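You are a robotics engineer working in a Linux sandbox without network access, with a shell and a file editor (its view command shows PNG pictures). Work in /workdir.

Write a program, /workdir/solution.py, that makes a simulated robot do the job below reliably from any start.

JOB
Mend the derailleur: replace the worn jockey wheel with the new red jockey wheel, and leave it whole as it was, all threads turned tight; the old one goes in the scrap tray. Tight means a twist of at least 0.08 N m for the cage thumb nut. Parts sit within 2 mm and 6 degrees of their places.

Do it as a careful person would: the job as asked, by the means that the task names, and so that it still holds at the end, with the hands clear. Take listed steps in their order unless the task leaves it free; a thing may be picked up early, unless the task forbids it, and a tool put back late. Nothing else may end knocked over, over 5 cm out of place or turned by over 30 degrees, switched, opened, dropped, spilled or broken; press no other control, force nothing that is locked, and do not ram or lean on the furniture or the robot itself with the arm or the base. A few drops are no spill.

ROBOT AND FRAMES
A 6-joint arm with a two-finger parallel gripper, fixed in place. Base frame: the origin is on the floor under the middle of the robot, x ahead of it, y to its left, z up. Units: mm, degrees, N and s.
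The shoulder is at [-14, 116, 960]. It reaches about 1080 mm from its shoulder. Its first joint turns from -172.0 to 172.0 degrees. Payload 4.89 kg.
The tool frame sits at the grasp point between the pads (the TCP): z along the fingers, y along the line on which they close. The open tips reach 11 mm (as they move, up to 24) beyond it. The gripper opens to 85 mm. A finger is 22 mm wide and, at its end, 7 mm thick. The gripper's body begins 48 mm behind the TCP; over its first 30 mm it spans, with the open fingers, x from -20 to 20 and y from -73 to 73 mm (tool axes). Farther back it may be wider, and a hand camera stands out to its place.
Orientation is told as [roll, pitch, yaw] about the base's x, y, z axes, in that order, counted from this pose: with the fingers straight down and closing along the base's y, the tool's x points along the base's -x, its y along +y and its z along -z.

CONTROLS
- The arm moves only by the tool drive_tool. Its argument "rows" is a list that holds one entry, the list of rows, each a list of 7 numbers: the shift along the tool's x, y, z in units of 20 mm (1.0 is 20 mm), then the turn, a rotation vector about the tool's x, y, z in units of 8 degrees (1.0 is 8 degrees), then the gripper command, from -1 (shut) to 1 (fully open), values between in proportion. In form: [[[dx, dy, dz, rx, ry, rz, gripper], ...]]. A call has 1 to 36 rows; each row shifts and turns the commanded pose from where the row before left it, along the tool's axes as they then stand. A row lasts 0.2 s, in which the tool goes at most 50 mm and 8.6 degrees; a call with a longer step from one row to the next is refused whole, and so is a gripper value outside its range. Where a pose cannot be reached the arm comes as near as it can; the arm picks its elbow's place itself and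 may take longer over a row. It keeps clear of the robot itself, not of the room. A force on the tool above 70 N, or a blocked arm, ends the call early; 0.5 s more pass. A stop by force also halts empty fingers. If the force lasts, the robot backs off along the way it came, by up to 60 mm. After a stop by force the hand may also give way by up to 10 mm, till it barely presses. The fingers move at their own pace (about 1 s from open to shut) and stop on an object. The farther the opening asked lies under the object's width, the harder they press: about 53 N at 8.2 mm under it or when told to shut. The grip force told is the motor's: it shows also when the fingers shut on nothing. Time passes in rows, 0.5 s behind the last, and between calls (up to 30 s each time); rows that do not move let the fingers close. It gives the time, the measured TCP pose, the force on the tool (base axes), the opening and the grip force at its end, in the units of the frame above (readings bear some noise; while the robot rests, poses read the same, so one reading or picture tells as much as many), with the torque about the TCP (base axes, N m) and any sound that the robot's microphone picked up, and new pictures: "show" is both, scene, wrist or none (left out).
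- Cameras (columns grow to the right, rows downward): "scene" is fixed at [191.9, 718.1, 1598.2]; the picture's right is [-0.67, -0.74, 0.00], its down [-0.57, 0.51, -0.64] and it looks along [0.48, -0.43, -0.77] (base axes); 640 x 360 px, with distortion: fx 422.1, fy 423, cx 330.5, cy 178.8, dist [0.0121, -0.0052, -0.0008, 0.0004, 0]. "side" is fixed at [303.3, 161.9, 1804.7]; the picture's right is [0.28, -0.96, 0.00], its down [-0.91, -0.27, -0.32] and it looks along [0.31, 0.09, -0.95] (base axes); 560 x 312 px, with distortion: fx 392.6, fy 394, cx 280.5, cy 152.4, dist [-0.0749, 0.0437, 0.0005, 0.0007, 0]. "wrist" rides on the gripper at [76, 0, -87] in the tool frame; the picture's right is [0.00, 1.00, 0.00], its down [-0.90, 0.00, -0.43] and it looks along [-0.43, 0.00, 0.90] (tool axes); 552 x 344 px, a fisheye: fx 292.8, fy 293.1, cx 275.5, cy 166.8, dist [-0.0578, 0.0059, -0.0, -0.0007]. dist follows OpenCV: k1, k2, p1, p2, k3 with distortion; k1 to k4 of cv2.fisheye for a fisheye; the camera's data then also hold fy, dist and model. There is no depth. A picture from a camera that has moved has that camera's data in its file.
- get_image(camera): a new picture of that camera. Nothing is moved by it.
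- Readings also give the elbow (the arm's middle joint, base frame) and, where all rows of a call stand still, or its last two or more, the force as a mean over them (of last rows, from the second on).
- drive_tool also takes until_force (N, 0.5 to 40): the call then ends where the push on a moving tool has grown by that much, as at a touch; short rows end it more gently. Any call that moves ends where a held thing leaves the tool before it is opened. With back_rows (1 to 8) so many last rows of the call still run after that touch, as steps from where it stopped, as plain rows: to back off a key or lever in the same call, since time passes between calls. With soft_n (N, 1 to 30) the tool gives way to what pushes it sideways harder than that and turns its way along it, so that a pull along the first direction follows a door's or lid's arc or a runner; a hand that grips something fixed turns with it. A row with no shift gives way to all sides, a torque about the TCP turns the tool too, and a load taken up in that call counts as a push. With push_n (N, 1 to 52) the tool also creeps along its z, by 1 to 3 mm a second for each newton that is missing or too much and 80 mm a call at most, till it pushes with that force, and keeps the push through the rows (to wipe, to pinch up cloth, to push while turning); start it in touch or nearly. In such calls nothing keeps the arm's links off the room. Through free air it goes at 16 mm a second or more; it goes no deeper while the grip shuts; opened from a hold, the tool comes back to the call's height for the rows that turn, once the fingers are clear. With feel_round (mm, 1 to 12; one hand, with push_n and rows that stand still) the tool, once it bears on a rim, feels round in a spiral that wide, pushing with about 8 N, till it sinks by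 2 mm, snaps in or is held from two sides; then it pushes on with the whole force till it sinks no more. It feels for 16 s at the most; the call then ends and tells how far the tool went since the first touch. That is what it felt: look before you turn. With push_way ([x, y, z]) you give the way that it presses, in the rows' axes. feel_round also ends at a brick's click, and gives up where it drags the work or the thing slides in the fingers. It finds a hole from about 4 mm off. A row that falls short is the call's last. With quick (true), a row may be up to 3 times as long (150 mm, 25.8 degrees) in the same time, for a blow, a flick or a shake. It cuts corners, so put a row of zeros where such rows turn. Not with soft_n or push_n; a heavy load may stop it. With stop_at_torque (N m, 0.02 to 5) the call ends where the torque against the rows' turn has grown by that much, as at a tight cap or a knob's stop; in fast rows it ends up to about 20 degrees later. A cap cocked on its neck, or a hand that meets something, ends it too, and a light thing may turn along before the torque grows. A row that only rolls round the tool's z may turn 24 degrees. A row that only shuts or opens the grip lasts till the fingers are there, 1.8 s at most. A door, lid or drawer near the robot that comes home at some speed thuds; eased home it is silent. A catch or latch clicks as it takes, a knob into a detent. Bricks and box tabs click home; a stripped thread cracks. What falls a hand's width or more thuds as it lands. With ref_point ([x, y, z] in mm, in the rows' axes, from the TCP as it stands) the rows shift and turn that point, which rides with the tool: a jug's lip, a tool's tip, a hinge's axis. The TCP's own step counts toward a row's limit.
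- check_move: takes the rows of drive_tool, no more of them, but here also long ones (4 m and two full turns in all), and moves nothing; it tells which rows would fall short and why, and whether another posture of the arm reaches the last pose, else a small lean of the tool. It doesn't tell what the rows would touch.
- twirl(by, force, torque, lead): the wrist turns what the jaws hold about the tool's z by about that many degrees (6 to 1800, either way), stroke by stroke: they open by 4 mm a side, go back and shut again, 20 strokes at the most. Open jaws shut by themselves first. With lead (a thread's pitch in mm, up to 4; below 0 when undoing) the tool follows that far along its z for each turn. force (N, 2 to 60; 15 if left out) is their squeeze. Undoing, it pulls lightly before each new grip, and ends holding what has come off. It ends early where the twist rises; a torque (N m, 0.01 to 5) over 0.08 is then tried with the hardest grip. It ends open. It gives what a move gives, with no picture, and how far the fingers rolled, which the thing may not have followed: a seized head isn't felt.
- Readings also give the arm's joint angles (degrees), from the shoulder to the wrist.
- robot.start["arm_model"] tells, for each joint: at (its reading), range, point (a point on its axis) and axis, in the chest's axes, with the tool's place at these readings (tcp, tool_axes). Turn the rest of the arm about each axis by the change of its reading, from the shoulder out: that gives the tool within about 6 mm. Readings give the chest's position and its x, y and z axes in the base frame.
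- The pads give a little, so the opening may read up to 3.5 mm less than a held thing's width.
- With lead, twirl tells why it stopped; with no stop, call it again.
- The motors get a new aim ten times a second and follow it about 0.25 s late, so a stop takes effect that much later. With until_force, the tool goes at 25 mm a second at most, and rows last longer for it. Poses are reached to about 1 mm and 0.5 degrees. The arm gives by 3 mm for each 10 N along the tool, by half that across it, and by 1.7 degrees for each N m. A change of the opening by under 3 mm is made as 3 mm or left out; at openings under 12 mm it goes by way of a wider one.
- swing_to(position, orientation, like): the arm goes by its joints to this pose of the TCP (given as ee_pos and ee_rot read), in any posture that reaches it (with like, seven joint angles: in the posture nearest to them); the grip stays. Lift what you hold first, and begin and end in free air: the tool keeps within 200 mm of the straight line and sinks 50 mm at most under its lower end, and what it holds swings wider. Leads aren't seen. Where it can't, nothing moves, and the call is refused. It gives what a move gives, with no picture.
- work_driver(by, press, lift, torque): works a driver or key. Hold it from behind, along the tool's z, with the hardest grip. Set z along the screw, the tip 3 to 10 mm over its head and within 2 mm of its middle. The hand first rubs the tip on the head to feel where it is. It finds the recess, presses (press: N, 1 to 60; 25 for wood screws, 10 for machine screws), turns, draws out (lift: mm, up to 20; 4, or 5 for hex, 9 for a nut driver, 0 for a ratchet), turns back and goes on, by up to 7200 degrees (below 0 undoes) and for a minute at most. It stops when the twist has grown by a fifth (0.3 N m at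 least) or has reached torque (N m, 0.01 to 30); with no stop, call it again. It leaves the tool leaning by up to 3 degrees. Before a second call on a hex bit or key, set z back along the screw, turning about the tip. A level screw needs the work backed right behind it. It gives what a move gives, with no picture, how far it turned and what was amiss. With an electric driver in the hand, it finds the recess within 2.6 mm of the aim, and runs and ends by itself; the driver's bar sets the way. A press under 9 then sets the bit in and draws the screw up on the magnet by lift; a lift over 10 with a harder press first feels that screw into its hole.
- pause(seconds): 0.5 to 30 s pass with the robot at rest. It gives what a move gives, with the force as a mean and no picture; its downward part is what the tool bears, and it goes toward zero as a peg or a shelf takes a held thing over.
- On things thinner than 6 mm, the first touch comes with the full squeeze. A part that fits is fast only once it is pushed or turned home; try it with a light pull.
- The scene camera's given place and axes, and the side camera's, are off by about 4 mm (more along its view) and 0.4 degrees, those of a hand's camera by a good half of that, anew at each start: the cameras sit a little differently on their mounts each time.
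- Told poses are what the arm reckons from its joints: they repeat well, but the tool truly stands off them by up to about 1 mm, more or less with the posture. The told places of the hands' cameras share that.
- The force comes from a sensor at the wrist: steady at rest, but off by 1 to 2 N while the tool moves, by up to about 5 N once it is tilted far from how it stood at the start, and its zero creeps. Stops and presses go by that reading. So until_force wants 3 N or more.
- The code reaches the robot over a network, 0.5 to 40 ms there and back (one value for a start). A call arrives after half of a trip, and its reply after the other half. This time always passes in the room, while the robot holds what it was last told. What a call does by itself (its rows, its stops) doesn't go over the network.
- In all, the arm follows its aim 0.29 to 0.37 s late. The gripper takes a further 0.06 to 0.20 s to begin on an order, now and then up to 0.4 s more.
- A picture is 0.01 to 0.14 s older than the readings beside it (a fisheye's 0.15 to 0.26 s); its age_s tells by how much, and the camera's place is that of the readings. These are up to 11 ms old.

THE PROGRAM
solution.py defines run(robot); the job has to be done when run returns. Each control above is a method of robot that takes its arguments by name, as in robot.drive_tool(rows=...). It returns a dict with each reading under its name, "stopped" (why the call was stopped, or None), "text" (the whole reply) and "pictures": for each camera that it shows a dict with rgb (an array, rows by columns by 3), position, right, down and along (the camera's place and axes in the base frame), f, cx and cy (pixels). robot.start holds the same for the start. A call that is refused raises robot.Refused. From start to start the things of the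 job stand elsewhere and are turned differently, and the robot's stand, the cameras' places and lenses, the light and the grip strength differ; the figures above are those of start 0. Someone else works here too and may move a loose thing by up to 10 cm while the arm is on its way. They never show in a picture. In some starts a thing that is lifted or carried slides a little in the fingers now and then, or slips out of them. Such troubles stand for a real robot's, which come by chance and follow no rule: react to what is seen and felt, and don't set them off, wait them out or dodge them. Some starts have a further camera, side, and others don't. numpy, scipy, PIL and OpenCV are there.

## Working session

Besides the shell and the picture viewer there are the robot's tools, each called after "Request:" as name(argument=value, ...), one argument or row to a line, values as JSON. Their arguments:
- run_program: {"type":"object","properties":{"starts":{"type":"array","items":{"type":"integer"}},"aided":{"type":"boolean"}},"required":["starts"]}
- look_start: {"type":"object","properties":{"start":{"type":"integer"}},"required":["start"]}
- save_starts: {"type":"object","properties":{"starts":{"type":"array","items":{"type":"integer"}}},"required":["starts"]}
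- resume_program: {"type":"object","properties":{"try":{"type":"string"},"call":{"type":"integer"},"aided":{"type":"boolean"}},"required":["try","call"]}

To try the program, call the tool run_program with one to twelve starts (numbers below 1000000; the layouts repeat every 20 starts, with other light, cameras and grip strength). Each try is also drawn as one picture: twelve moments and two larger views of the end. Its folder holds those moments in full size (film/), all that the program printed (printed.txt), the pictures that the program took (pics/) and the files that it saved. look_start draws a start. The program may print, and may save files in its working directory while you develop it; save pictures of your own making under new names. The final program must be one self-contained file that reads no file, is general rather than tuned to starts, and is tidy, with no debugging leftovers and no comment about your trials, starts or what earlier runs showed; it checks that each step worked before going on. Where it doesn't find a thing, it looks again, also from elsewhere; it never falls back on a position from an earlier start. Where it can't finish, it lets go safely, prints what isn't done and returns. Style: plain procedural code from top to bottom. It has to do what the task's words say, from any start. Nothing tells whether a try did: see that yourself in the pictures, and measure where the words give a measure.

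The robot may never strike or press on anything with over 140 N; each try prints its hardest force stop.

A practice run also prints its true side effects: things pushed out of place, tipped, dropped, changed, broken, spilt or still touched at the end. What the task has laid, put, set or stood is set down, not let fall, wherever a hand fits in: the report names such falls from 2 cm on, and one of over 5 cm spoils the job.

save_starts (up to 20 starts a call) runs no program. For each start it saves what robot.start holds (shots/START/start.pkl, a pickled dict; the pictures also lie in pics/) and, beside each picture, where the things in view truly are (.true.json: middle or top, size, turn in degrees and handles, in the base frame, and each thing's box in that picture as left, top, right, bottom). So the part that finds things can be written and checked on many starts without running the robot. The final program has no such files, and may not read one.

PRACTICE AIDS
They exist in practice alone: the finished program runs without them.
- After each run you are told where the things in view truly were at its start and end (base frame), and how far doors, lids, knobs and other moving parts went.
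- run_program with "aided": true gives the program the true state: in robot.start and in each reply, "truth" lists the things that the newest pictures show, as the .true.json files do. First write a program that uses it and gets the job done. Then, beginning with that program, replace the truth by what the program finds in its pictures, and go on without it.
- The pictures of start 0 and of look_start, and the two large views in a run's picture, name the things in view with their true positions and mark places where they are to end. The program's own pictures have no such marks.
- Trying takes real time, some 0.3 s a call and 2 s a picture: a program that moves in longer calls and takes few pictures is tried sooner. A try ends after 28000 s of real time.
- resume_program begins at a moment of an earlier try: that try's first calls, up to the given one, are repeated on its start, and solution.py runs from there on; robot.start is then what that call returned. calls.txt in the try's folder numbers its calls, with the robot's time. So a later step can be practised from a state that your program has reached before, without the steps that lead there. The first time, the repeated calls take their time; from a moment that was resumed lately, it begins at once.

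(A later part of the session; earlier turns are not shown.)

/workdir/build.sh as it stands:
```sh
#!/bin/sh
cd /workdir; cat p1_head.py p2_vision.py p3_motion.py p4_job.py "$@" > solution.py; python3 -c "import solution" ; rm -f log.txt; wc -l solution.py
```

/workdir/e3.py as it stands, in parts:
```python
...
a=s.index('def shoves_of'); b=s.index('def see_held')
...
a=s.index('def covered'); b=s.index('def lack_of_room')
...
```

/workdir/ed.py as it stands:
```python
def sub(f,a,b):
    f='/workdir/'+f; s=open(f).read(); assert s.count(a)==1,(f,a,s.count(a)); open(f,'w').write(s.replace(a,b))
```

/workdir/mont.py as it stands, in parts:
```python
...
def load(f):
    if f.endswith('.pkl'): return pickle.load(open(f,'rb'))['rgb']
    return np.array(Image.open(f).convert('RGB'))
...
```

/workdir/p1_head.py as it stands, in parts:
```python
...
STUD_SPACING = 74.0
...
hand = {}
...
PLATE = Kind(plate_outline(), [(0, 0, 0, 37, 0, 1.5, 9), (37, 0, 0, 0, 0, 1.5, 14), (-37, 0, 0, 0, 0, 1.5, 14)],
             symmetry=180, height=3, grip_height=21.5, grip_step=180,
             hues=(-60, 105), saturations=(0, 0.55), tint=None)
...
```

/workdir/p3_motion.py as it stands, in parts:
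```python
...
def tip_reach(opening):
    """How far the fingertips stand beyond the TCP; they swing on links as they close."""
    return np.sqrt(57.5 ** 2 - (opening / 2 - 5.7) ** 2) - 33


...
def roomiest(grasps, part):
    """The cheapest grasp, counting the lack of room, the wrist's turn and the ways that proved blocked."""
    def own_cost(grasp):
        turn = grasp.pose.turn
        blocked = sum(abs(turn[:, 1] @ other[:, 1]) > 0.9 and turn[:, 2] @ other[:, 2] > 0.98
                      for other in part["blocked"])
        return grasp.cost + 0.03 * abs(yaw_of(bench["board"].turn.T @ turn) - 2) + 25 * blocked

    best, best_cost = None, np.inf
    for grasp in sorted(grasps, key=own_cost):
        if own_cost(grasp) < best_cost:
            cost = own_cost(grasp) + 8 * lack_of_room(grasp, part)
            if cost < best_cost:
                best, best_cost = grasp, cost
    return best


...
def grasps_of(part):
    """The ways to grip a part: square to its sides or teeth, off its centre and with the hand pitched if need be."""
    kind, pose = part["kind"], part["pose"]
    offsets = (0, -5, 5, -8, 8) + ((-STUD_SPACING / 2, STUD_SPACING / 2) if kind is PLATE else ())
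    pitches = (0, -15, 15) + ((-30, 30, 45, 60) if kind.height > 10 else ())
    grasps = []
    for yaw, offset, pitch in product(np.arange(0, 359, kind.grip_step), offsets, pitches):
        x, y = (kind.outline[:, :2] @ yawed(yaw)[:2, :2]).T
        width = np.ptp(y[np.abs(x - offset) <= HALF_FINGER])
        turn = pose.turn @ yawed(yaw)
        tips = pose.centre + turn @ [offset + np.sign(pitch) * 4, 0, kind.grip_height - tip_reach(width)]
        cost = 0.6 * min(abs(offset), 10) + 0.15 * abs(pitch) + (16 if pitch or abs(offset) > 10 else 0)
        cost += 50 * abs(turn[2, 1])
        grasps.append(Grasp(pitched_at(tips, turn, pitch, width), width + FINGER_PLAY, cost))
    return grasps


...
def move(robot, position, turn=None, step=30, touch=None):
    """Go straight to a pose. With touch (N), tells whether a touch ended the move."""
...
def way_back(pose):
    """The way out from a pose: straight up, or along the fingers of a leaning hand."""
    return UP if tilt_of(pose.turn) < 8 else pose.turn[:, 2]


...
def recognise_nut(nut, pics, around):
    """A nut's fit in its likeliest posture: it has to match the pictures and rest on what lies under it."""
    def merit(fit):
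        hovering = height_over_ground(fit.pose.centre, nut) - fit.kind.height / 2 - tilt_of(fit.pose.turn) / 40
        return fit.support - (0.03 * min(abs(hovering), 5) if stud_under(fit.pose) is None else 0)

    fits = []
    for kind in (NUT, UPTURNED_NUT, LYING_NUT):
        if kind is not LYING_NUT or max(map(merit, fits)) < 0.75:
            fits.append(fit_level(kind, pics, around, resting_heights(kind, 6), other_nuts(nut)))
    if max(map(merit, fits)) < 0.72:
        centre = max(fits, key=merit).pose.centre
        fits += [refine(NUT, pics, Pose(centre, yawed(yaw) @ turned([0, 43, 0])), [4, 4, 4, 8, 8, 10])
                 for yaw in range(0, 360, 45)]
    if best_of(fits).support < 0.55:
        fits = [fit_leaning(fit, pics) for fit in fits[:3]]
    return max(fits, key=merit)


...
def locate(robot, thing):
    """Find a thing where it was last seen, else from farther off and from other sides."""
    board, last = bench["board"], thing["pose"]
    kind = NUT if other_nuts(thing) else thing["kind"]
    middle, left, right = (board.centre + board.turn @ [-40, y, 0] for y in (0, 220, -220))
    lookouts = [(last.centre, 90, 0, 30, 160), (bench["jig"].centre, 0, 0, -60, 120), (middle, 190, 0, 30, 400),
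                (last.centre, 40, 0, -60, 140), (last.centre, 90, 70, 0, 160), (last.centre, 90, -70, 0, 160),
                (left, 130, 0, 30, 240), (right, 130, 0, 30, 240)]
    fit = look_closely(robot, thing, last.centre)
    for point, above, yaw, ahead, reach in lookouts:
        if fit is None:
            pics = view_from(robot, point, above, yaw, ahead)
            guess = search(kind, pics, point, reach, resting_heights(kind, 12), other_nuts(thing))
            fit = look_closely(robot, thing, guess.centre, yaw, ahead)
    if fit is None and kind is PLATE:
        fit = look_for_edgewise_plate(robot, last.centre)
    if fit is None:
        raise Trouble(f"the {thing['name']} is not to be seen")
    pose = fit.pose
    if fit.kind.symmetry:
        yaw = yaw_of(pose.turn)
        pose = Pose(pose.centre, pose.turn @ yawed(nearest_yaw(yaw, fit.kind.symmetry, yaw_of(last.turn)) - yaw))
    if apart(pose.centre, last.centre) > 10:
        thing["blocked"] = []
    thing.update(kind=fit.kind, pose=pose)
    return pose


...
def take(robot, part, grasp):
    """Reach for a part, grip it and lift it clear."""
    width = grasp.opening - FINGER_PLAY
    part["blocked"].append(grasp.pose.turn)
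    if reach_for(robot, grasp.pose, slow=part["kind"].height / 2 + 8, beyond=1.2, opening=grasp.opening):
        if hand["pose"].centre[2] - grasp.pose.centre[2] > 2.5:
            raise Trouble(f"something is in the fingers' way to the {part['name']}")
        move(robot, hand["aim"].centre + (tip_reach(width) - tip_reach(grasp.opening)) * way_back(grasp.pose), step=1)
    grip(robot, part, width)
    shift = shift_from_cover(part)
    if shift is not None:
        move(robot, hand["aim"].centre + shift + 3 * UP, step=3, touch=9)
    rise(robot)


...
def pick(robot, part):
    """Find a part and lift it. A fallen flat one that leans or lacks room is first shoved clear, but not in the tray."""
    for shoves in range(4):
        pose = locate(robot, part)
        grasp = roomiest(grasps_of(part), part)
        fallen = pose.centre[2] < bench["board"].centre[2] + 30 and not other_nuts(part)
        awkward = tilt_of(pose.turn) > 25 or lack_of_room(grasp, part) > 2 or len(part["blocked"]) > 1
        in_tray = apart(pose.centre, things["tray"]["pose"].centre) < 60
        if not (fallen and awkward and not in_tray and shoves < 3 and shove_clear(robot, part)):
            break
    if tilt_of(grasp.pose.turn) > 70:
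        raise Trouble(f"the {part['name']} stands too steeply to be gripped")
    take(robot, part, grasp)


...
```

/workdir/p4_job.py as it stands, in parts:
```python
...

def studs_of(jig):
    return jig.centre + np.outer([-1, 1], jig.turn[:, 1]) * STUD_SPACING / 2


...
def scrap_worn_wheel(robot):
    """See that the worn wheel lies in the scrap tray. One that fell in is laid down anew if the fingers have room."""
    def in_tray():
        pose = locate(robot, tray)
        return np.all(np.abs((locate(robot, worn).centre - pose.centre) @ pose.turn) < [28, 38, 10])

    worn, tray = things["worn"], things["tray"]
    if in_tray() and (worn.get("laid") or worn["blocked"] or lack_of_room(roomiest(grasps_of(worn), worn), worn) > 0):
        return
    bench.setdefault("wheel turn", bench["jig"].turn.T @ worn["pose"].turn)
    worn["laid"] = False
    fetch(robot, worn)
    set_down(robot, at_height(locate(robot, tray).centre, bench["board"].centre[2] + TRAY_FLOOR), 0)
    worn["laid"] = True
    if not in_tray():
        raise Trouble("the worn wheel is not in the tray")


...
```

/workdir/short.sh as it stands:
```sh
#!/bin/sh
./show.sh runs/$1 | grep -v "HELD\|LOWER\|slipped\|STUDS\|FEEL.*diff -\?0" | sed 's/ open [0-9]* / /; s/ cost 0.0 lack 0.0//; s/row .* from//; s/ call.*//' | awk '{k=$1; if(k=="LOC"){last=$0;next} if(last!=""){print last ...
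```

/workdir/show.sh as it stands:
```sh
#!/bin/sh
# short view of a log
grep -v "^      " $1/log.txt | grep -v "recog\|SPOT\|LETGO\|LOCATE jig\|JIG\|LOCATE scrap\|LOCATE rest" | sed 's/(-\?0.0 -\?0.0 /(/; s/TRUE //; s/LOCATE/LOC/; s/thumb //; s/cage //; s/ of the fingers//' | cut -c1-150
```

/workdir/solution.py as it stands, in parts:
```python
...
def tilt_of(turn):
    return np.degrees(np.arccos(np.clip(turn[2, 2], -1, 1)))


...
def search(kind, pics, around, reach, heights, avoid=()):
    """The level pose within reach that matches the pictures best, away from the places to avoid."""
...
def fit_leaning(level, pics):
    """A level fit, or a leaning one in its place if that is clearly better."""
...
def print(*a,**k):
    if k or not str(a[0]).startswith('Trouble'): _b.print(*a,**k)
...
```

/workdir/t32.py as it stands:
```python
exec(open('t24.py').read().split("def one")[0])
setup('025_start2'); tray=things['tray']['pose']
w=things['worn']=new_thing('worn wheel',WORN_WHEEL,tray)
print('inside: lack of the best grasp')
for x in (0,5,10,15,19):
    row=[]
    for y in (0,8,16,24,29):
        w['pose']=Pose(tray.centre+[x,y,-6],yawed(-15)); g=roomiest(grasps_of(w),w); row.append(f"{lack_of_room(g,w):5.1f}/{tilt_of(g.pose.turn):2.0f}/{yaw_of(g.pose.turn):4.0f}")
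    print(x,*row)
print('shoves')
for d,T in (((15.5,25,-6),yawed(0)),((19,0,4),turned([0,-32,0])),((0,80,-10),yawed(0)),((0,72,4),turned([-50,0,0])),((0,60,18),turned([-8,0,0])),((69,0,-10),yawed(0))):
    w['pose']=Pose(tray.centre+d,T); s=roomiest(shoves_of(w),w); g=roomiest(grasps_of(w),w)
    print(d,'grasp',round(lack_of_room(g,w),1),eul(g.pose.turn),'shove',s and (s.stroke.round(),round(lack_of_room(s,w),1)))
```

```bash
cd /workdir && cat > e.py <<'E'
from ed import sub
sub('p3_motion.py','''        move(robot, hand["aim"].centre + (tip_reach(width) - tip_reach(grasp.opening)) * way_back(grasp.pose), step=1)
''','''        clearance = tip_reach(width) - tip_reach(grasp.opening) + 0.6
        move(robot, hand["aim"].centre + clearance * way_back(grasp.pose), step=1)
''')
sub('p3_motion.py','''    offsets = (0, -5, 5, -8, 8) + ((-STUD_SPACING / 2, STUD_SPACING / 2) if kind is PLATE else ())
''','''    end = max(kind.outline[:, 0].max() - 10, 3)
    offsets = (0, -5, 5, -8, 8, -min(end, STUD_SPACING / 2), min(end, STUD_SPACING / 2))
''')
sub('p3_motion.py','''    end = max(kind.outline[:, 0].max() - 10, 3)
    offsets = (0, -5, 5, -8, 8, -min(end, STUD_SPACING / 2), min(end, STUD_SPACING / 2))
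''','''    end = np.clip(kind.outline[:, 0].max() - 10, 3, STUD_SPACING / 2)
    offsets = (0, -5, 5, -8, 8, -end, end)
''')
sub('p3_motion.py','''A fallen flat one that leans or lacks room is first shoved clear, but not in the tray.''','''Outside the tray, a fallen flat one that leans or lacks room is first shoved.''')
sub('p4_job.py','worn), worn) > 0):','worn), worn) > 3):')
E
python3 e.py; python3 t32.py | head -6; awk 'length>120{print FILENAME": "FNR": "length}' p[1-4]*.py; ./short.sh 032_start8 | grep -c TROUBLE; ./short.sh 032_start8 | grep -B2 "TROUBLE";  ./short.sh 032_start12 | grep -B2 "TROUBLE"; grep "STEP scrap\|STEP take_off" runs/032_start11/log.txt
```

```text
inside: lack of the best grasp
0   0.0/ 0/   1   0.0/ 0/   1   0.0/ 0/ -64   0.0/ 0/  83   0.0/ 0/  83
5   0.0/ 0/   1   0.0/ 0/   1   0.0/ 0/  50   2.1/ 0/  50   2.1/ 0/  67
10   0.0/ 0/   1   0.0/ 0/   1   0.2/ 0/  34   0.0/ 0/  50   1.2/15/  50
15   0.0/ 0/   1   0.0/ 0/   1   0.8/ 0/  34   2.1/15/  50   6.5/ 0/   1
19   0.0/ 0/   1   0.0/ 0/   1   0.1/ 0/  34   6.5/ 0/   1   6.5/ 0/   1
0
STEP take_off_plate call 86 t 507.0
STEP take_off_plate call 100 t 531.8
STEP take_off_plate call 113 t 556.4
STEP scrap_worn_wheel call 150 t 639.6
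STEP scrap_worn_wheel call 172 t 673.0
STEP scrap_worn_wheel call 417 t 1346.3
```

```bash
cd /workdir && python3 mkres.py 032_start11 172 4 1 && echo "ATTEMPTS=4" >> p7_resume.py && ./build.sh p7_resume.py p9_dev.py
```

```text
1346 solution.py
```

Request:
resume_program(
  try="032_start11",
  call=172,
  aided=true,
)

```text
start 11: the program ran to its end; ended at 745 s after 42 calls; force stops 1, the hardest at 70 N; side effects: none; picture: runs/033_start11/film.png
truly, at the start (base frame, mm): black jockey wheel middle [630.0, 337.0, 810.0], turned -90.0 degrees; red jockey wheel middle [625.0, 500.0, 768.0], turned -90.0 degrees; cage plate middle [630.0, 300.0, 815.0], turned -90.0 degrees; cage thumb nut middle [630.0, 337.0, 824.0], turned -90.0 degrees; cage thumb nut middle [630.0, 263.0, 824.0], turned -90.0 degrees; worn jockey wheel middle [630.0, 263.0, 810.0], turned -90.0 degrees; scrap top [635.0, 75.0, 756.0], turned -90.0 degrees
truly, at the end (base frame, mm): black jockey wheel middle [630.0, 336.0, 810.0], turned -90.0 degrees; red jockey wheel middle [625.0, 500.0, 768.0], turned -90.0 degrees; cage plate middle [535.0, 499.0, 765.0], turned -90.0 degrees; cage thumb nut middle [515.0, 335.0, 759.0], turned -113.0 degrees; cage thumb nut middle [516.0, 262.0, 759.0], turned -132.0 degrees; worn jockey wheel middle [635.0, 75.0, 760.0], turned 125.0 degrees; scrap top [635.0, 75.0, 756.0], turned -90.0 degrees; scrap tray middle [635.0, 75.0, 766.0], turned -90.0 degrees; derailleur in its jig middle [630.0, 300.0, 790.0], turned -90.0 degrees; derailleur board middle [615.0, 300.0, 754.0], turned -90.0 degrees; derailleur leaflet middle [943.0, 9.0, 873.0], turned -103.0 degrees
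The derailleur is mended.
```

```bash
cd /workdir && ./show.sh runs/033_start11 | cut -c1-140; python3 mkres.py 032_start11 100 3 1 && echo "ATTEMPTS=4" >> p7_resume.py && ./build.sh p7_resume.py p9_dev.py
```

```text
STEP scrap_worn_wheel call 0 t 673.0
  LOC worn wheel (637.4 51.5 760.5)(-19.8) (638 53 760) y70.0 t180
  LOC worn wheel (637.4 51.4 760.2)(-19.8) (638 53 760) y70.0 t180
  TAKE (632.5 57.8 777.9)(-52.5) open 57 cost 4.8 lack 0.5
  LOWER left 1.0
  LOC worn wheel (635.3 73.5 759.9)(35.4) (635 75 760) y125.0 t180
END 745.2
1346 solution.py
```

Request:
resume_program(
  try="032_start11",
  call=100,
  aided=true,
)

```text
start 11: the program ran to its end; ended at 570 s after 19 calls; force stops 0; side effects: none; picture: runs/034_start11/film.png
truly, at the start (base frame, mm): black jockey wheel middle [630.0, 337.0, 810.0], turned -90.0 degrees; red jockey wheel middle [625.0, 500.0, 768.0], turned -90.0 degrees; cage plate middle [630.0, 300.0, 815.0], turned -90.0 degrees; cage thumb nut middle [630.0, 337.0, 824.0], turned -90.0 degrees; cage thumb nut middle [630.0, 263.0, 824.0], turned -90.0 degrees; worn jockey wheel middle [630.0, 263.0, 810.0], turned -90.0 degrees; scrap top [635.0, 75.0, 756.0], turned -90.0 degrees
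truly, at the end (base frame, mm): black jockey wheel middle [630.0, 336.0, 810.0], turned -90.0 degrees; red jockey wheel middle [625.0, 500.0, 768.0], turned -90.0 degrees; cage plate middle [535.0, 500.0, 765.0], turned -90.0 degrees; cage thumb nut middle [515.0, 335.0, 759.0], turned -113.0 degrees; cage thumb nut middle [516.0, 262.0, 759.0], turned -132.0 degrees; worn jockey wheel middle [630.0, 262.0, 810.0], turned -90.0 degrees; scrap top [635.0, 75.0, 756.0], turned -90.0 degrees; derailleur in its jig middle [630.0, 300.0, 790.0], turned -90.0 degrees; derailleur board middle [615.0, 300.0, 754.0], turned -90.0 degrees; carton leaflet middle [939.0, 530.0, 873.0], turned -90.0 degrees
The derailleur is mended.
```

```bash
cd /workdir && grep -A8 TAKE runs/034_start11/log.txt | cut -c1-130 | head -24; ./build.sh
```

```text
  TAKE (538.6 490.0 786.5)(0.0 0.0 86.3) open 28 cost 0.0 lack 0.0
      #5 drive  t 541.4 (538.6 490.1 868.6) (0.0 -0.2 86.5) F (0.4 0.1 -0.5) Tz 0.01 gap 28.3 0.0 
      #6 drive  t 542.3 (538.6 490.1 868.5) (0.0 -0.2 86.4) F (0.3 0.1 -0.3) Tz 0.02 gap 28.3 0.1 
      #7 drive {'until_force': 5} t 545.9 (538.6 490.3 796.3) (0.0 -0.2 86.4) F (0.6 -0.5 -0.1) Tz 0.03 gap 28.3 0.2 
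      #8 drive {'until_force': 3} t 548.9 (538.7 490.6 787.2) (0.0 -0.2 86.4) F (0.5 -0.4 0.0) Tz 0.05 gap 28.3 0.0 stopped in row
      #9 drive  t 550.1 (538.5 490.6 788.1) (0.0 -0.2 86.4) F (0.1 -0.5 -0.5) Tz 0.03 gap 28.3 0.1 
      #10 drive  t 552.0 (538.5 490.6 788.3) (0.0 -0.2 86.4) F (0.4 -0.5 -0.1) Tz 0.04 gap 16.1 31.8 
      -
      #11 drive {'until_force': 12} t 554.1 (538.4 490.7 813.9) (0.0 -0.2 86.4) F (0.5 -0.4 -0.6) Tz 0.02 gap 16.1 32.4 
1253 solution.py
```

```bash
cd /workdir && cat > e.py <<'E'
from ed import sub
sub('p3_motion.py','''    """The cheapest grasp, counting the lack of room, the wrist's turn and the ways that proved blocked."""''','''    """The cheapest grasp, counting lack of room, the wrist's turn (rather left than right) and blocked ways."""''')
sub('p3_motion.py','''        fits = [fit_leaning(fit, pics) for fit in fits[:3]]
''','''        fits += [fit_leaning(fit, pics) for fit in fits if tilt_of(fit.pose.turn) < 1]
''')
sub('p3_motion.py','''    """A nut's fit in its likeliest posture: it has to match the pictures and rest on what lies under it."""
''','''    """A nut's fit in its likeliest posture: upright, upturned, lying or aslant on its two rims.

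    It has to match the pictures and rest on what lies under it.
    """
''')
sub('p3_motion.py','''    lookouts = [(last.centre, 90''','''    # Each lookout has a point, the hand's height, yaw and lead over it, and the reach of the search.
    lookouts = [(last.centre, 90''')
sub('p4_job.py','''def studs_of(jig):''','''def studs_of(jig):''')
E
python3 e.py; ./build.sh; awk 'length>120{print FNR": "length}' solution.py; python3 - <<'E'
import ast,collections
src=open('/workdir/solution.py').read(); t=ast.parse(src)
loads=collections.Counter(n.id for n in ast.walk(t) if isinstance(n,ast.Name) and isinstance(n.ctx,ast.Load))
for n in t.body:
    names=[n.name] if isinstance(n,(ast.FunctionDef,ast.ClassDef)) else [x.id for x in ast.walk(n) if isinstance(x,ast.Name) and isinstance(x.ctx,ast.Store)] if isinstance(n,ast.Assign) else [(a.asname or a.name) for a in n.names] if isinstance(n,(ast.Import,ast.ImportFrom)) else []
    for x in names:
        if not loads[x]: print('unused',x)
for f in ast.walk(t):
    if isinstance(f,ast.FunctionDef):
        l={n.id for n in ast.walk(f) if isinstance(n,ast.Name) and isinstance(n.ctx,ast.Load)}
        s={n.id for n in ast.walk(f) if isinstance(n,ast.Name) and isinstance(n.ctx,ast.Store)}|{a.arg for a in f.args.args}
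        if s-l-{'_'}: print(f.name,s-l-{'_'})
import builtins
defined={n.id for n in ast.walk(t) if isinstance(n,ast.Name) and isinstance(n.ctx,ast.Store)}|{n.name for n in ast.walk(t) if isinstance(n,(ast.FunctionDef,ast.ClassDef,ast.ExceptHandler))}|{n.arg for n in ast.walk(t) if isinstance(n,ast.arg)}|{(a.asname or a.name) for n in ast.walk(t) if isinstance(n,(ast.Import,ast.ImportFrom)) for a in n.names}
print('undefined',set(loads)-defined-set(dir(builtins)))
E
grep -n "open(\|truth\|pickle\|print(" solution.py; grep -n "^ *#" solution.py | grep -v -- "-----"; cp solution.py final_v1.py
```

```text
1257 solution.py
unused run
undefined set()
1237:            print(f"Trouble: {trouble}.")
1257:    print("Not done: " + "; ".join(step[0] for step in steps) + "." if steps else "The derailleur is mended.")
19:# The green board and the derailleur in its jig. Heights count from the nuts' centres.
48:# What has been learnt of the cameras, the bench, the things on it and the hand.
151:# Bodies are made of boxes with rounded upright edges: x, y, z, half sizes along them, and the rounding.
152:# The derailleur's y leads from the worn wheel's stud to the other one.
156:# The board, the table under it, and the room behind it, which the hand keeps out of.
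158:# The tray is light, so its walls count as thicker than they are.
162:# A part is gripped with the TCP at grip_height over its centre, at yaws that lie grip_step apart.
163:# The tint is a mix of red, green and blue in which the thing stands out.
585:    # The readings scatter round the aim that the arm keeps, so their mean tells it best.
746:    # Each lookout has a point, the hand's height, yaw and lead over it, and the reach of the search.
```

Request:
run_program(
  starts=[19,120,241,366],
)

```text
start 19: the program ran to its end; ended at 1168 s after 325 calls; force stops 1, the hardest at 70 N; side effects: none; picture: runs/035_start19/film.png
truly, at the start (base frame, mm): black jockey wheel middle [580.0, 337.0, 810.0], turned -90.0 degrees; red jockey wheel middle [575.0, 500.0, 768.0], turned -90.0 degrees; cage plate middle [580.0, 300.0, 815.0], turned -90.0 degrees; cage thumb nut middle [580.0, 337.0, 824.0], turned -90.0 degrees; cage thumb nut middle [580.0, 263.0, 824.0], turned -90.0 degrees; worn jockey wheel middle [580.0, 263.0, 810.0], turned -90.0 degrees; scrap top [585.0, 75.0, 756.0], turned -90.0 degrees; scrap tray middle [585.0, 75.0, 766.0], turned -90.0 degrees; derailleur in its jig middle [580.0, 300.0, 790.0], turned -90.0 degrees; derailleur board middle [565.0, 300.0, 754.0], turned -90.0 degrees; derailleur leaflet middle [879.0, 70.0, 873.0], turned -84.0 degrees
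truly, at the end (base frame, mm): black jockey wheel middle [580.0, 337.0, 810.0], turned -96.0 degrees; red jockey wheel middle [580.0, 263.0, 810.0], turned -90.0 degrees; cage plate middle [580.0, 300.0, 815.0], turned -90.0 degrees; cage thumb nut middle [580.0, 337.0, 824.0], turned -114.0 degrees; cage thumb nut middle [580.0, 263.0, 824.0], turned 20.0 degrees; worn jockey wheel middle [585.0, 75.0, 760.0], turned -88.0 degrees; scrap top [585.0, 75.0, 756.0], turned -90.0 degrees; scrap tray middle [585.0, 75.0, 766.0], turned -90.0 degrees; derailleur in its jig middle [580.0, 300.0, 790.0], turned -90.0 degrees; derailleur board middle [565.0, 300.0, 754.0], turned -90.0 degrees; derailleur leaflet middle [879.0, 70.0, 873.0], turned -84.0 degrees
Trouble: the thumb nut has slipped out of the fingers.
The derailleur is mended.

start 120: the program ran to its end; ended at 1116 s after 301 calls; force stops 0; side effects: none; picture: runs/035_start120/film.png
truly, at the start (base frame, mm): black jockey wheel middle [630.0, 387.0, 810.0], turned -90.0 degrees; red jockey wheel middle [625.0, 550.0, 768.0], turned -90.0 degrees; cage plate middle [630.0, 350.0, 815.0], turned -90.0 degrees; cage thumb nut middle [630.0, 387.0, 824.0], turned -90.0 degrees; cage thumb nut middle [630.0, 313.0, 824.0], turned -90.0 degrees; worn jockey wheel middle [630.0, 313.0, 810.0], turned -90.0 degrees; scrap top [635.0, 125.0, 756.0], turned -90.0 degrees; scrap tray middle [635.0, 125.0, 766.0], turned -90.0 degrees; derailleur in its jig middle [630.0, 350.0, 790.0], turned -90.0 degrees; derailleur board middle [615.0, 350.0, 754.0], turned -90.0 degrees; derailleur leaflet middle [926.0, 4.0, 873.0], turned -96.0 degrees
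truly, at the end (base frame, mm): black jockey wheel middle [629.0, 386.0, 810.0], turned -90.0 degrees; red jockey wheel middle [629.0, 312.0, 810.0], turned -90.0 degrees; cage plate middle [629.0, 350.0, 815.0], turned -90.0 degrees; cage thumb nut middle [630.0, 387.0, 824.0], turned -113.0 degrees; cage thumb nut middle [630.0, 313.0, 824.0], turned -112.0 degrees; worn jockey wheel middle [635.0, 124.0, 760.0], turned -89.0 degrees; scrap top [635.0, 125.0, 756.0], turned -90.0 degrees; scrap tray middle [635.0, 125.0, 766.0], turned -90.0 degrees; derailleur in its jig middle [630.0, 350.0, 790.0], turned -90.0 degrees; derailleur board middle [615.0, 350.0, 754.0], turned -90.0 degrees; derailleur leaflet middle [926.0, 4.0, 873.0], turned -96.0 degrees
The derailleur is mended.

start 241: the program ran to its end; ended at 1093 s after 295 calls; force stops 0; side effects: none; picture: runs/035_start241/film.png
truly, at the start (base frame, mm): black jockey wheel middle [580.0, 337.0, 810.0], turned -90.0 degrees; red jockey wheel middle [575.0, 500.0, 768.0], turned -90.0 degrees; cage plate middle [580.0, 300.0, 815.0], turned -90.0 degrees; cage thumb nut middle [580.0, 337.0, 824.0], turned -90.0 degrees; cage thumb nut middle [580.0, 263.0, 824.0], turned -90.0 degrees; worn jockey wheel middle [580.0, 263.0, 810.0], turned -90.0 degrees; scrap top [585.0, 75.0, 756.0], turned -90.0 degrees; derailleur in its jig middle [580.0, 300.0, 790.0], turned -90.0 degrees; derailleur board middle [565.0, 300.0, 754.0], turned -90.0 degrees
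truly, at the end (base frame, mm): black jockey wheel middle [580.0, 337.0, 810.0], turned -90.0 degrees; red jockey wheel middle [580.0, 263.0, 810.0], turned -90.0 degrees; cage plate middle [580.0, 300.0, 815.0], turned -90.0 degrees; cage thumb nut middle [580.0, 337.0, 824.0], turned -114.0 degrees; cage thumb nut middle [580.0, 263.0, 824.0], turned -127.0 degrees; worn jockey wheel middle [585.0, 76.0, 760.0], turned -89.0 degrees; scrap top [585.0, 75.0, 756.0], turned -90.0 degrees; scrap tray middle [585.0, 75.0, 766.0], turned -90.0 degrees; derailleur in its jig middle [580.0, 300.0, 790.0], turned -90.0 degrees; derailleur leaflet middle [863.0, 66.0, 873.0], turned -85.0 degrees; derailleur board middle [565.0, 300.0, 754.0], turned -90.0 degrees
The derailleur is mended.

start 366: the program ran to its end; ended at 1124 s after 296 calls; force stops 0; side effects: none; picture: runs/035_start366/film.png
truly, at the start (base frame, mm): black jockey wheel middle [630.0, 387.0, 810.0], turned -90.0 degrees; red jockey wheel middle [625.0, 550.0, 768.0], turned -90.0 degrees; cage plate middle [630.0, 350.0, 815.0], turned -90.0 degrees; cage thumb nut middle [630.0, 387.0, 824.0], turned -90.0 degrees; cage thumb nut middle [630.0, 313.0, 824.0], turned -90.0 degrees; worn jockey wheel middle [630.0, 313.0, 810.0], turned -90.0 degrees; scrap top [635.0, 125.0, 756.0], turned -90.0 degrees; derailleur in its jig middle [630.0, 350.0, 790.0], turned -90.0 degrees; derailleur board middle [615.0, 350.0, 754.0], turned -90.0 degrees; scrap tray middle [635.0, 125.0, 766.0], turned -90.0 degrees
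truly, at the end (base frame, mm): black jockey wheel middle [630.0, 386.0, 810.0], turned -90.0 degrees; red jockey wheel middle [630.0, 312.0, 810.0], turned -90.0 degrees; cage plate middle [630.0, 350.0, 815.0], turned -90.0 degrees; cage thumb nut middle [630.0, 387.0, 824.0], turned -114.0 degrees; cage thumb nut middle [630.0, 313.0, 824.0], turned -114.0 degrees; worn jockey wheel middle [635.0, 125.0, 760.0], turned -89.0 degrees; scrap top [635.0, 125.0, 756.0], turned -90.0 degrees; scrap tray middle [635.0, 125.0, 766.0], turned -90.0 degrees; derailleur in its jig middle [630.0, 350.0, 790.0], turned -90.0 degrees; derailleur board middle [615.0, 350.0, 754.0], turned -90.0 degrees; derailleur leaflet middle [899.0, 49.0, 873.0], turned -93.0 degrees
The derailleur is mended.
```

View /workdir/runs/035_start19/film.png

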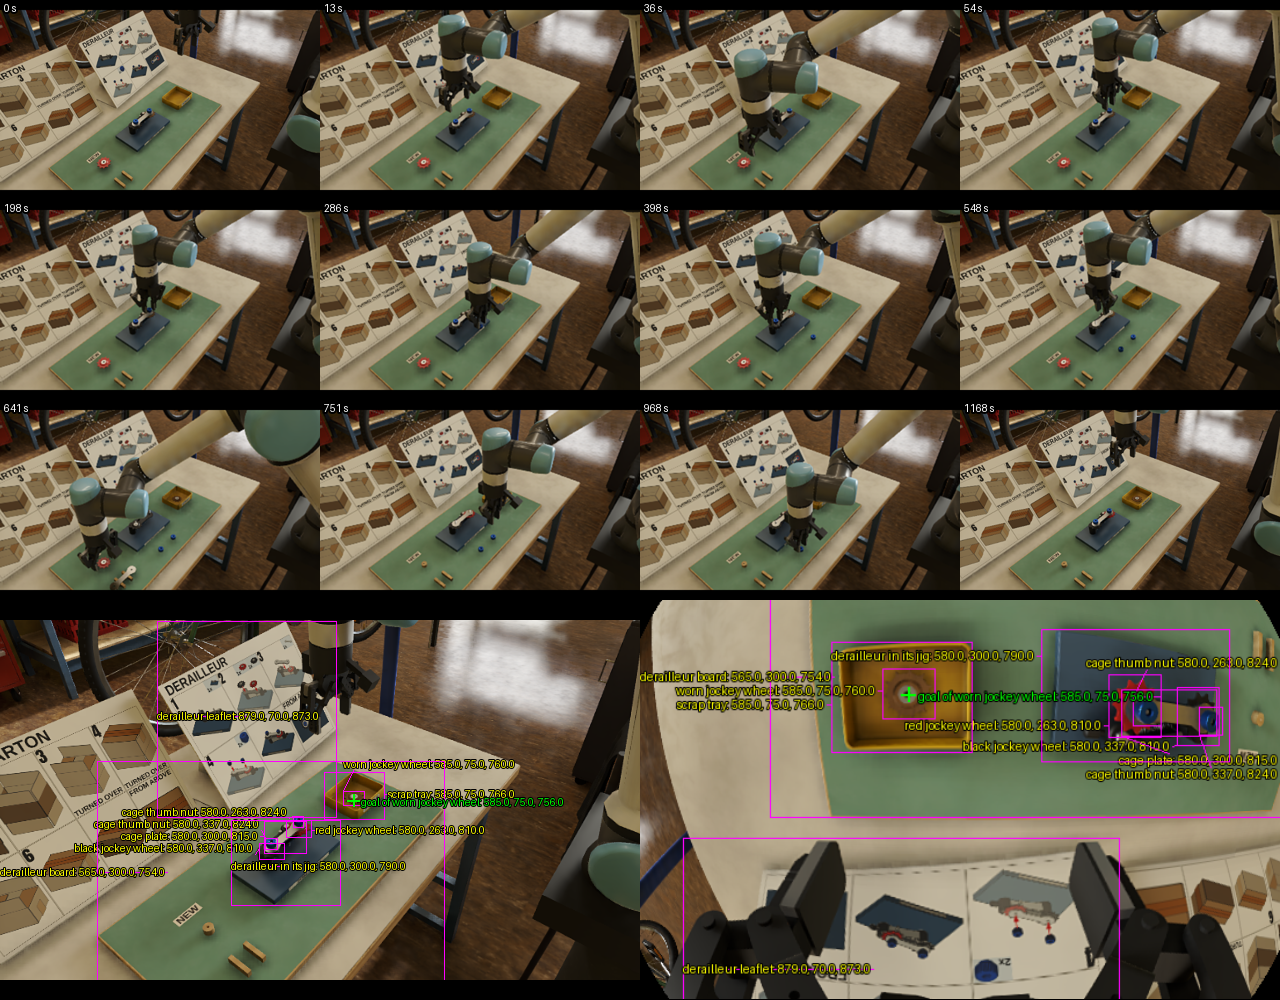

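```bash
cd /workdir; ./build.sh p9_dev.py
```

```text
1324 solution.py
```

Request:
run_program(
  starts=[19],
  aided=true,
)

```text
start 19: the program ran to its end; ended at 1141 s after 297 calls; force stops 0; side effects: none; picture: runs/036_start19/film.png
truly, at the start (base frame, mm): black jockey wheel middle [580.0, 337.0, 810.0], turned -90.0 degrees; red jockey wheel middle [575.0, 500.0, 768.0], turned -90.0 degrees; cage plate middle [580.0, 300.0, 815.0], turned -90.0 degrees; cage thumb nut middle [580.0, 337.0, 824.0], turned -90.0 degrees; cage thumb nut middle [580.0, 263.0, 824.0], turned -90.0 degrees; worn jockey wheel middle [580.0, 263.0, 810.0], turned -90.0 degrees; scrap top [585.0, 75.0, 756.0], turned -90.0 degrees; scrap tray middle [585.0, 75.0, 766.0], turned -90.0 degrees; derailleur in its jig middle [580.0, 300.0, 790.0], turned -90.0 degrees; derailleur board middle [565.0, 300.0, 754.0], turned -90.0 degrees; derailleur leaflet middle [879.0, 70.0, 873.0], turned -84.0 degrees
truly, at the end (base frame, mm): black jockey wheel middle [579.0, 337.0, 810.0], turned -90.0 degrees; red jockey wheel middle [580.0, 263.0, 810.0], turned -65.0 degrees; cage plate middle [579.0, 300.0, 815.0], turned -90.0 degrees; cage thumb nut middle [579.0, 337.0, 824.0], turned -114.0 degrees; cage thumb nut middle [579.0, 263.0, 824.0], turned -131.0 degrees; worn jockey wheel middle [585.0, 75.0, 760.0], turned -89.0 degrees; scrap top [585.0, 75.0, 756.0], turned -90.0 degrees; scrap tray middle [585.0, 75.0, 766.0], turned -90.0 degrees; derailleur in its jig middle [579.0, 300.0, 790.0], turned -90.0 degrees; derailleur board middle [565.0, 300.0, 754.0], turned -90.0 degrees; derailleur leaflet middle [879.0, 70.0, 873.0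], turned -84.0 degrees
The derailleur is mended.
```

```bash
cd /workdir && ./build.sh; ./short.sh 036_start19 | head -40; n=$(grep -n "passed its limit" runs/036_start19/log.txt | head -1 | cut -d: -f1); [ -n "$n" ] && sed -n "$((n-9)),$((n+4))p" runs/036_start19/log.txt | cut -c1-170
```

```text
1257 solution.py
STEP measure_derailleur
  FEEL 831.28 diff -1.74
STEP park_nut
  LOC nut (579.9 262.9 824.9)(0.0) (580 263 824) y-90.0 t0
  LOC nut (580.0 337.0 825.1)(0.0) (580 337 824) y-90.0 t0
STEP take_off_plate
  LOC plate (580.3 300.4 816.3)(90.0) (580 300 815) y-90.0 t0
  TAKE (580.3 300.4 837.8)(90.0)
STEP scrap_worn_wheel
  LOC worn wheel (580.1 263.3 811.0)(-16.1) (580 263 810) y-90.0 t0
  TAKE (580.1 263.3 828.7)(0.2)
  LOC worn wheel (585.3 75.5 760.9)(-15.2) (585 75 760) y-89.0 t0
STEP fit_new_wheel
  LOC new wheel (575.1 500.5 768.6)(16.1) (575 500 768) y-90.0 t0
  TAKE (575.1 500.5 786.3)(-0.3)
  LOC new wheel (580.0 263.1 810.6)(17.0) (580 263 810) y-89.0 t0
STEP fit_plate
  LOC plate (485.8 499.8 765.8)(89.9) (485 499 765) y-90.0 t0
  TAKE (485.8 499.8 787.3)(89.9)
STEP fit_nut
  LOC nut (465.3 263.8 759.4)(0.0) (465 264 759) y-133.0 t0
  TAKE (465.3 263.8 779.9)(0.0)
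  LOC nut (465.4 337.7 759.0)(0.0) (465 338 759) y-112.0 t0
  TAKE (465.4 337.7 779.5)(0.0)
STEP scrap_worn_wheel
  LOC worn wheel (585.5 75.6 760.6)(-15.1) (585 75 760) y-89.0 t0
END 1141.2
```

```bash
cd /workdir && python3 - <<'E'
import glob,pickle
last=None
for f in sorted(glob.glob('runs/036_start19/snap_*_.pkl')):
    p=pickle.load(open(f,'rb'))
    for t in p.get('truth') or []:
        if ('red j' in t['name'] or 'jig' in t['name']) and 'centre' in t:
            k=(t['name'][:5],tuple(t['centre']),t['yaw'])
            last=last or {}
            if last.get(k[0])!=k: print(f[-9:-5],k)
            last[k[0]]=k
E
n=$(grep -n "STEP fit_plate" runs/036_start19/log.txt | cut -d: -f1); sed -n "$n,\$p" runs/036_start19/log.txt | grep "twirl\|push_n\|HELD\|LOWER\|FEEL\|STEP\|pic" | cut -c1-150 | sed 's/^ *//' | head -50; awk '$2>255 && $2<330' runs/035_start19/calls.txt | awk '{printf "%s:%s:%s ",$1,$2,substr($4,1,3)}'
```

```text
_001 ('red j', (575.0, 500.0, 768.0), -90.0)
_001 ('derai', (580.0, 300.0, 790.0), -90.0)
_040 ('red j', (579.0, 264.0, 850.0), -89.0)
_041 ('red j', (580.0, 263.0, 810.0), -89.0)
_048 ('red j', (580.0, 263.0, 810.0), -65.0)
_055 ('red j', (580.0, 263.0, 810.0), -66.0)
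_062 ('red j', (580.0, 263.0, 810.0), -65.0)
_062 ('derai', (579.0, 300.0, 790.0), -90.0)
STEP fit_plate call 169 t 654.0
#171 pic 43
#173 pic 44
#175 pic 45
#177 pic 46
#186 pic 47
HELD cage plate (-0.3 -0.1 -20.4)(-0.2 0.1 -0.0) world (580.6 300.5 849.8)(-0.0 -0.0 89.8) TRUE (580 300 849) y-90.0 t0
LOWER left 0.1
#197 drive {'push_n': 4} t 700.9 (580.1 282.7 841.2) (0.0 0.1 90.2) F (-0.5 0.5 3.5) Tz -0.03 gap 0.0 41.6 
FEEL 816.98 diff -0.30
#204 drive {'push_n': 4} t 711.9 (580.0 318.4 841.0) (-0.3 -0.2 89.7) F (-0.6 0.7 3.4) Tz 0.0 gap 0.0 41.7 
FEEL 816.78 diff -0.50
STEP fit_nut call 206 t 715.0
#208 pic 48
#210 pic 49
#212 pic 50
#214 pic 51
#216 pic 52
#218 pic 53
#227 pic 54
HELD thumb nut (0.1 0.0 -18.3)(0.1 -0.3 -0.1) world (581.3 263.5 851.6)(0.2 -0.2 -0.0) TRUE (580 264 852) y-133.0 t0
LOWER left 4.6
#231 drive {'push_n': 5} t 752.9 (580.2 262.7 847.1) (0.1 0.1 0.1) F (0.4 0.3 2.3) Tz -0.04 gap 18.9 41.1 
#234 twirl {'by': 1800, 'force': 20, 'lead': 0.8, 'torque': 0.15} t 820.6 (579.8 262.8 847.2) (-0.3 0.2 -139.8) F (-0.7 0.1 0.3) Tz 0.01 gap 28.
#236 twirl {'by': 1800, 'force': 20, 'lead': 0.8, 'torque': 0.15} t 891.1 (579.7 262.8 845.5) (0.2 0.1 -140.2) F (-0.4 0.4 0.8) Tz 0.01 gap 28.8
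#238 twirl {'by': 1800, 'force': 20, 'lead': 0.8, 'torque': 0.15} t 911.0 (579.5 262.7 845.6) (0.3 0.0 -90.9) F (-0.5 0.0 0.8) Tz 0.0 gap 28.5 0
#245 drive {'push_n': 4} t 923.0 (580.3 262.8 855.5) (0.2 0.0 -0.1) F (-1.0 0.2 3.5) Tz 0.02 gap 0.0 41.2 
FEEL 831.28 diff 0.00
STEP fit_nut call 247 t 925.5
#249 pic 55
#251 pic 56
#253 pic 57
#255 pic 58
#257 pic 59
#259 pic 60
#268 pic 61
HELD thumb nut (0.6 -0.1 -19.0)(-0.2 0.1 -0.1) world (579.7 336.4 849.7)(-0.1 0.1 -0.5) TRUE (579 337 850) y-113.0 t0
LOWER left 4.7
#272 drive {'push_n': 5} t 961.5 (579.6 336.9 847.7) (0.2 -0.1 -0.4) F (0.3 1.1 3.1) Tz 0.0 gap 17.6 30.2 
#275 twirl {'by': 1800, 'force': 20, 'lead': 0.8, 'torque': 0.15} t 1028.3 (579.3 336.8 846.5) (0.2 0.4 -130.2) F (-0.6 0.0 0.3) Tz 0.0 gap 26.2
#277 twirl {'by': 1800, 'force': 20, 'lead': 0.8, 'torque': 0.15} t 1097.2 (579.4 337.3 846.9) (0.7 0.5 -130.1) F (-0.6 -0.3 0.2) Tz 0.01 gap 26
#279 twirl {'by': 1800, 'force': 20, 'lead': 0.8, 'torque': 0.15} t 1116.4 (579.3 336.5 846.8) (0.2 -0.1 -93.1) F (-0.7 0.1 0.3) Tz 0.0 gap 26.9
#286 drive {'push_n': 4} t 1128.4 (580.2 336.1 855.3) (0.2 -0.1 -0.1) F (-1.0 -0.4 3.4) Tz 0.03 gap 0.0 42.1 
FEEL 831.08 diff -0.20
STEP scrap_worn_wheel call 288 t 1130.9
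#290 pic 62
#292 pic 63
#294 pic 64
#296 pic 65
49:256.2:dri 50:257.7:dri 51:258.7:dri 52:261.8:dri 53:263.1:dri 54:265.6:pau 55:268.4:dri 56:268.4:get 57:269.9:dri 58:269.9:get 59:272.3:dri 60:272.3:get 61:274.0:dri 62:274.0:get 63:275.5:dri 64:275.5:get 65:277.9:dri 66:277.9:get 67:279.3:dri 68:279.4:get 69:281.4:dri 70:282.2:dri 71:285.5:dri 72:289.6:dri 73:291.5:dri 74:293.5:dri 75:295.0:dri 76:296.4:dri 77:300.1:dri 78:305.4:dri 79:306.7:dri 80:308.7:dri 81:310.4:dri 82:312.4:dri 83:312.5:get 84:314.1:dri 85:314.2:get 86:316.3:dri 87:316.3:get 88:318.2:dri 89:318.2:get 90:319.9:dri 91:319.9:get 92:322.5:dri 93:323.3:dri 94:324.6:dri 95:327.9:dri 96:328.9:dri 
```

```bash
cd /workdir && grep STEP runs/036_start19/log.txt | head -3; c=$(grep "STEP park" runs/036_start19/log.txt | head -1 | awk '{print $4}'); python3 mkres.py 036_start19 $c 1 1 && echo "ATTEMPTS=3" >> p7_resume.py && ./build.sh p7_resume.py p9_dev.py
```

```text
STEP measure_derailleur call 0 t 0.0
STEP park_nut call 28 t 45.7
STEP park_nut call 57 t 280.5
1350 solution.py
```

Request:
resume_program(
  try="035_start19",
  call=54,
  aided=true,
)

```text
start 19: the program ran to its end; ended at 396 s after 86 calls; force stops 0; side effects: none; picture: runs/037_start19/film.png
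truly, at the start (base frame, mm): black jockey wheel middle [580.0, 337.0, 810.0], turned -90.0 degrees; red jockey wheel middle [575.0, 500.0, 768.0], turned -90.0 degrees; cage plate middle [580.0, 300.0, 815.0], turned -90.0 degrees; cage thumb nut middle [580.0, 337.0, 824.0], turned -90.0 degrees; cage thumb nut middle [580.0, 263.0, 824.0], turned -90.0 degrees; worn jockey wheel middle [580.0, 263.0, 810.0], turned -90.0 degrees; scrap top [585.0, 75.0, 756.0], turned -90.0 degrees; scrap tray middle [585.0, 75.0, 766.0], turned -90.0 degrees; derailleur in its jig middle [580.0, 300.0, 790.0], turned -90.0 degrees; derailleur board middle [565.0, 300.0, 754.0], turned -90.0 degrees; derailleur leaflet middle [879.0, 70.0, 873.0], turned -84.0 degrees
truly, at the end (base frame, mm): black jockey wheel middle [580.0, 336.0, 810.0], turned -90.0 degrees; red jockey wheel middle [575.0, 500.0, 768.0], turned -90.0 degrees; cage plate middle [580.0, 300.0, 815.0], turned -90.0 degrees; cage thumb nut middle [580.0, 337.0, 824.0], turned -90.0 degrees; cage thumb nut middle [481.0, 271.0, 759.0], turned -157.0 degrees; worn jockey wheel middle [580.0, 262.0, 810.0], turned -90.0 degrees; scrap top [585.0, 75.0, 756.0], turned -90.0 degrees; derailleur in its jig middle [580.0, 300.0, 790.0], turned -90.0 degrees; derailleur board middle [565.0, 300.0, 754.0], turned -90.0 degrees; scrap tray middle [585.0, 75.0, 766.0], turned -90.0 degrees
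The derailleur is mended.
```

```bash
cd /workdir && ./build.sh; grep -v "refine\|pic\|recog" runs/037_start19/log.txt | cut -c1-165 | sed -n '2p;9,26p'
```

```text
1257 solution.py
      #1 drive  t 268.4 (609.9 254.4 869.4) (0.1 0.1 0.2) F (-1.1 0.0 0.1) Tz -0.01 gap 85.1 0.0 
      #9 drive  t 276.1 (610.4 308.5 869.1) (0.0 -0.1 0.2) F (0.2 -0.5 -0.1) Tz -0.03 gap 85.1 0.1 
      #11 drive  t 278.8 (557.1 218.7 869.3) (0.0 -0.1 0.2) F (-0.3 0.5 0.1) Tz -0.01 gap 85.1 0.0 
      #13 drive  t 280.2 (557.4 308.7 869.1) (0.0 -0.1 0.2) F (-0.2 0.0 -0.2) Tz 0.0 gap 85.1 0.2 
  LOCATE thumb nut (527.4 263.1 773.7)(0.0 -0.0 -0.0) TRUE (527 263 773) y24.0 t0
      #15 drive  t 282.9 (557.4 218.6 869.1) (0.0 -0.1 0.2) F (-0.1 0.8 0.2) Tz -0.02 gap 85.1 0.1 
      #17 drive  t 284.6 (558.0 308.4 869.4) (0.0 -0.1 -0.2) F (0.0 -0.1 -0.2) Tz -0.01 gap 85.1 0.0 
  LOCATE thumb nut (527.2 263.0 774.3)(0.0 -0.0 0.0) TRUE (527 263 773) y24.0 t0
      -
  TAKE (527.2 263.0 794.8)(0.0 -0.0 0.0) open 30 cost 0.0 lack 0.0
      #19 drive  t 286.9 (527.7 263.2 869.3) (0.0 -0.1 -0.4) F (0.0 0.8 0.1) Tz -0.04 gap 30.1 0.1 
      #20 drive  t 287.7 (527.5 263.3 869.3) (0.0 -0.1 -0.3) F (-0.0 0.7 0.0) Tz -0.03 gap 30.1 0.1 
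      #21 drive {'until_force': 5} t 290.8 (527.5 263.3 809.7) (0.0 0.0 -0.3) F (-0.1 0.2 0.6) Tz -0.01 gap 30.1 0.0 
      #22 drive {'until_force': 3} t 294.8 (527.2 263.2 792.5) (0.0 0.0 -0.3) F (0.0 0.5 0.5) Tz -0.01 gap 30.1 0.2 
      #23 drive  t 296.7 (527.2 263.2 792.5) (0.0 0.0 -0.3) F (-0.1 0.5 0.7) Tz -0.01 gap 17.6 30.0 
      -
      #24 drive {'until_force': 12} t 298.8 (527.2 263.0 817.8) (0.0 0.0 -0.3) F (-0.4 0.3 -0.8) Tz -0.02 gap 17.6 31.1 
      #25 drive  t 300.3 (527.2 263.2 867.9) (0.0 0.0 -0.3) F (-0.1 0.4 -0.6) Tz -0.03 gap 17.6 30.9 
      -
```

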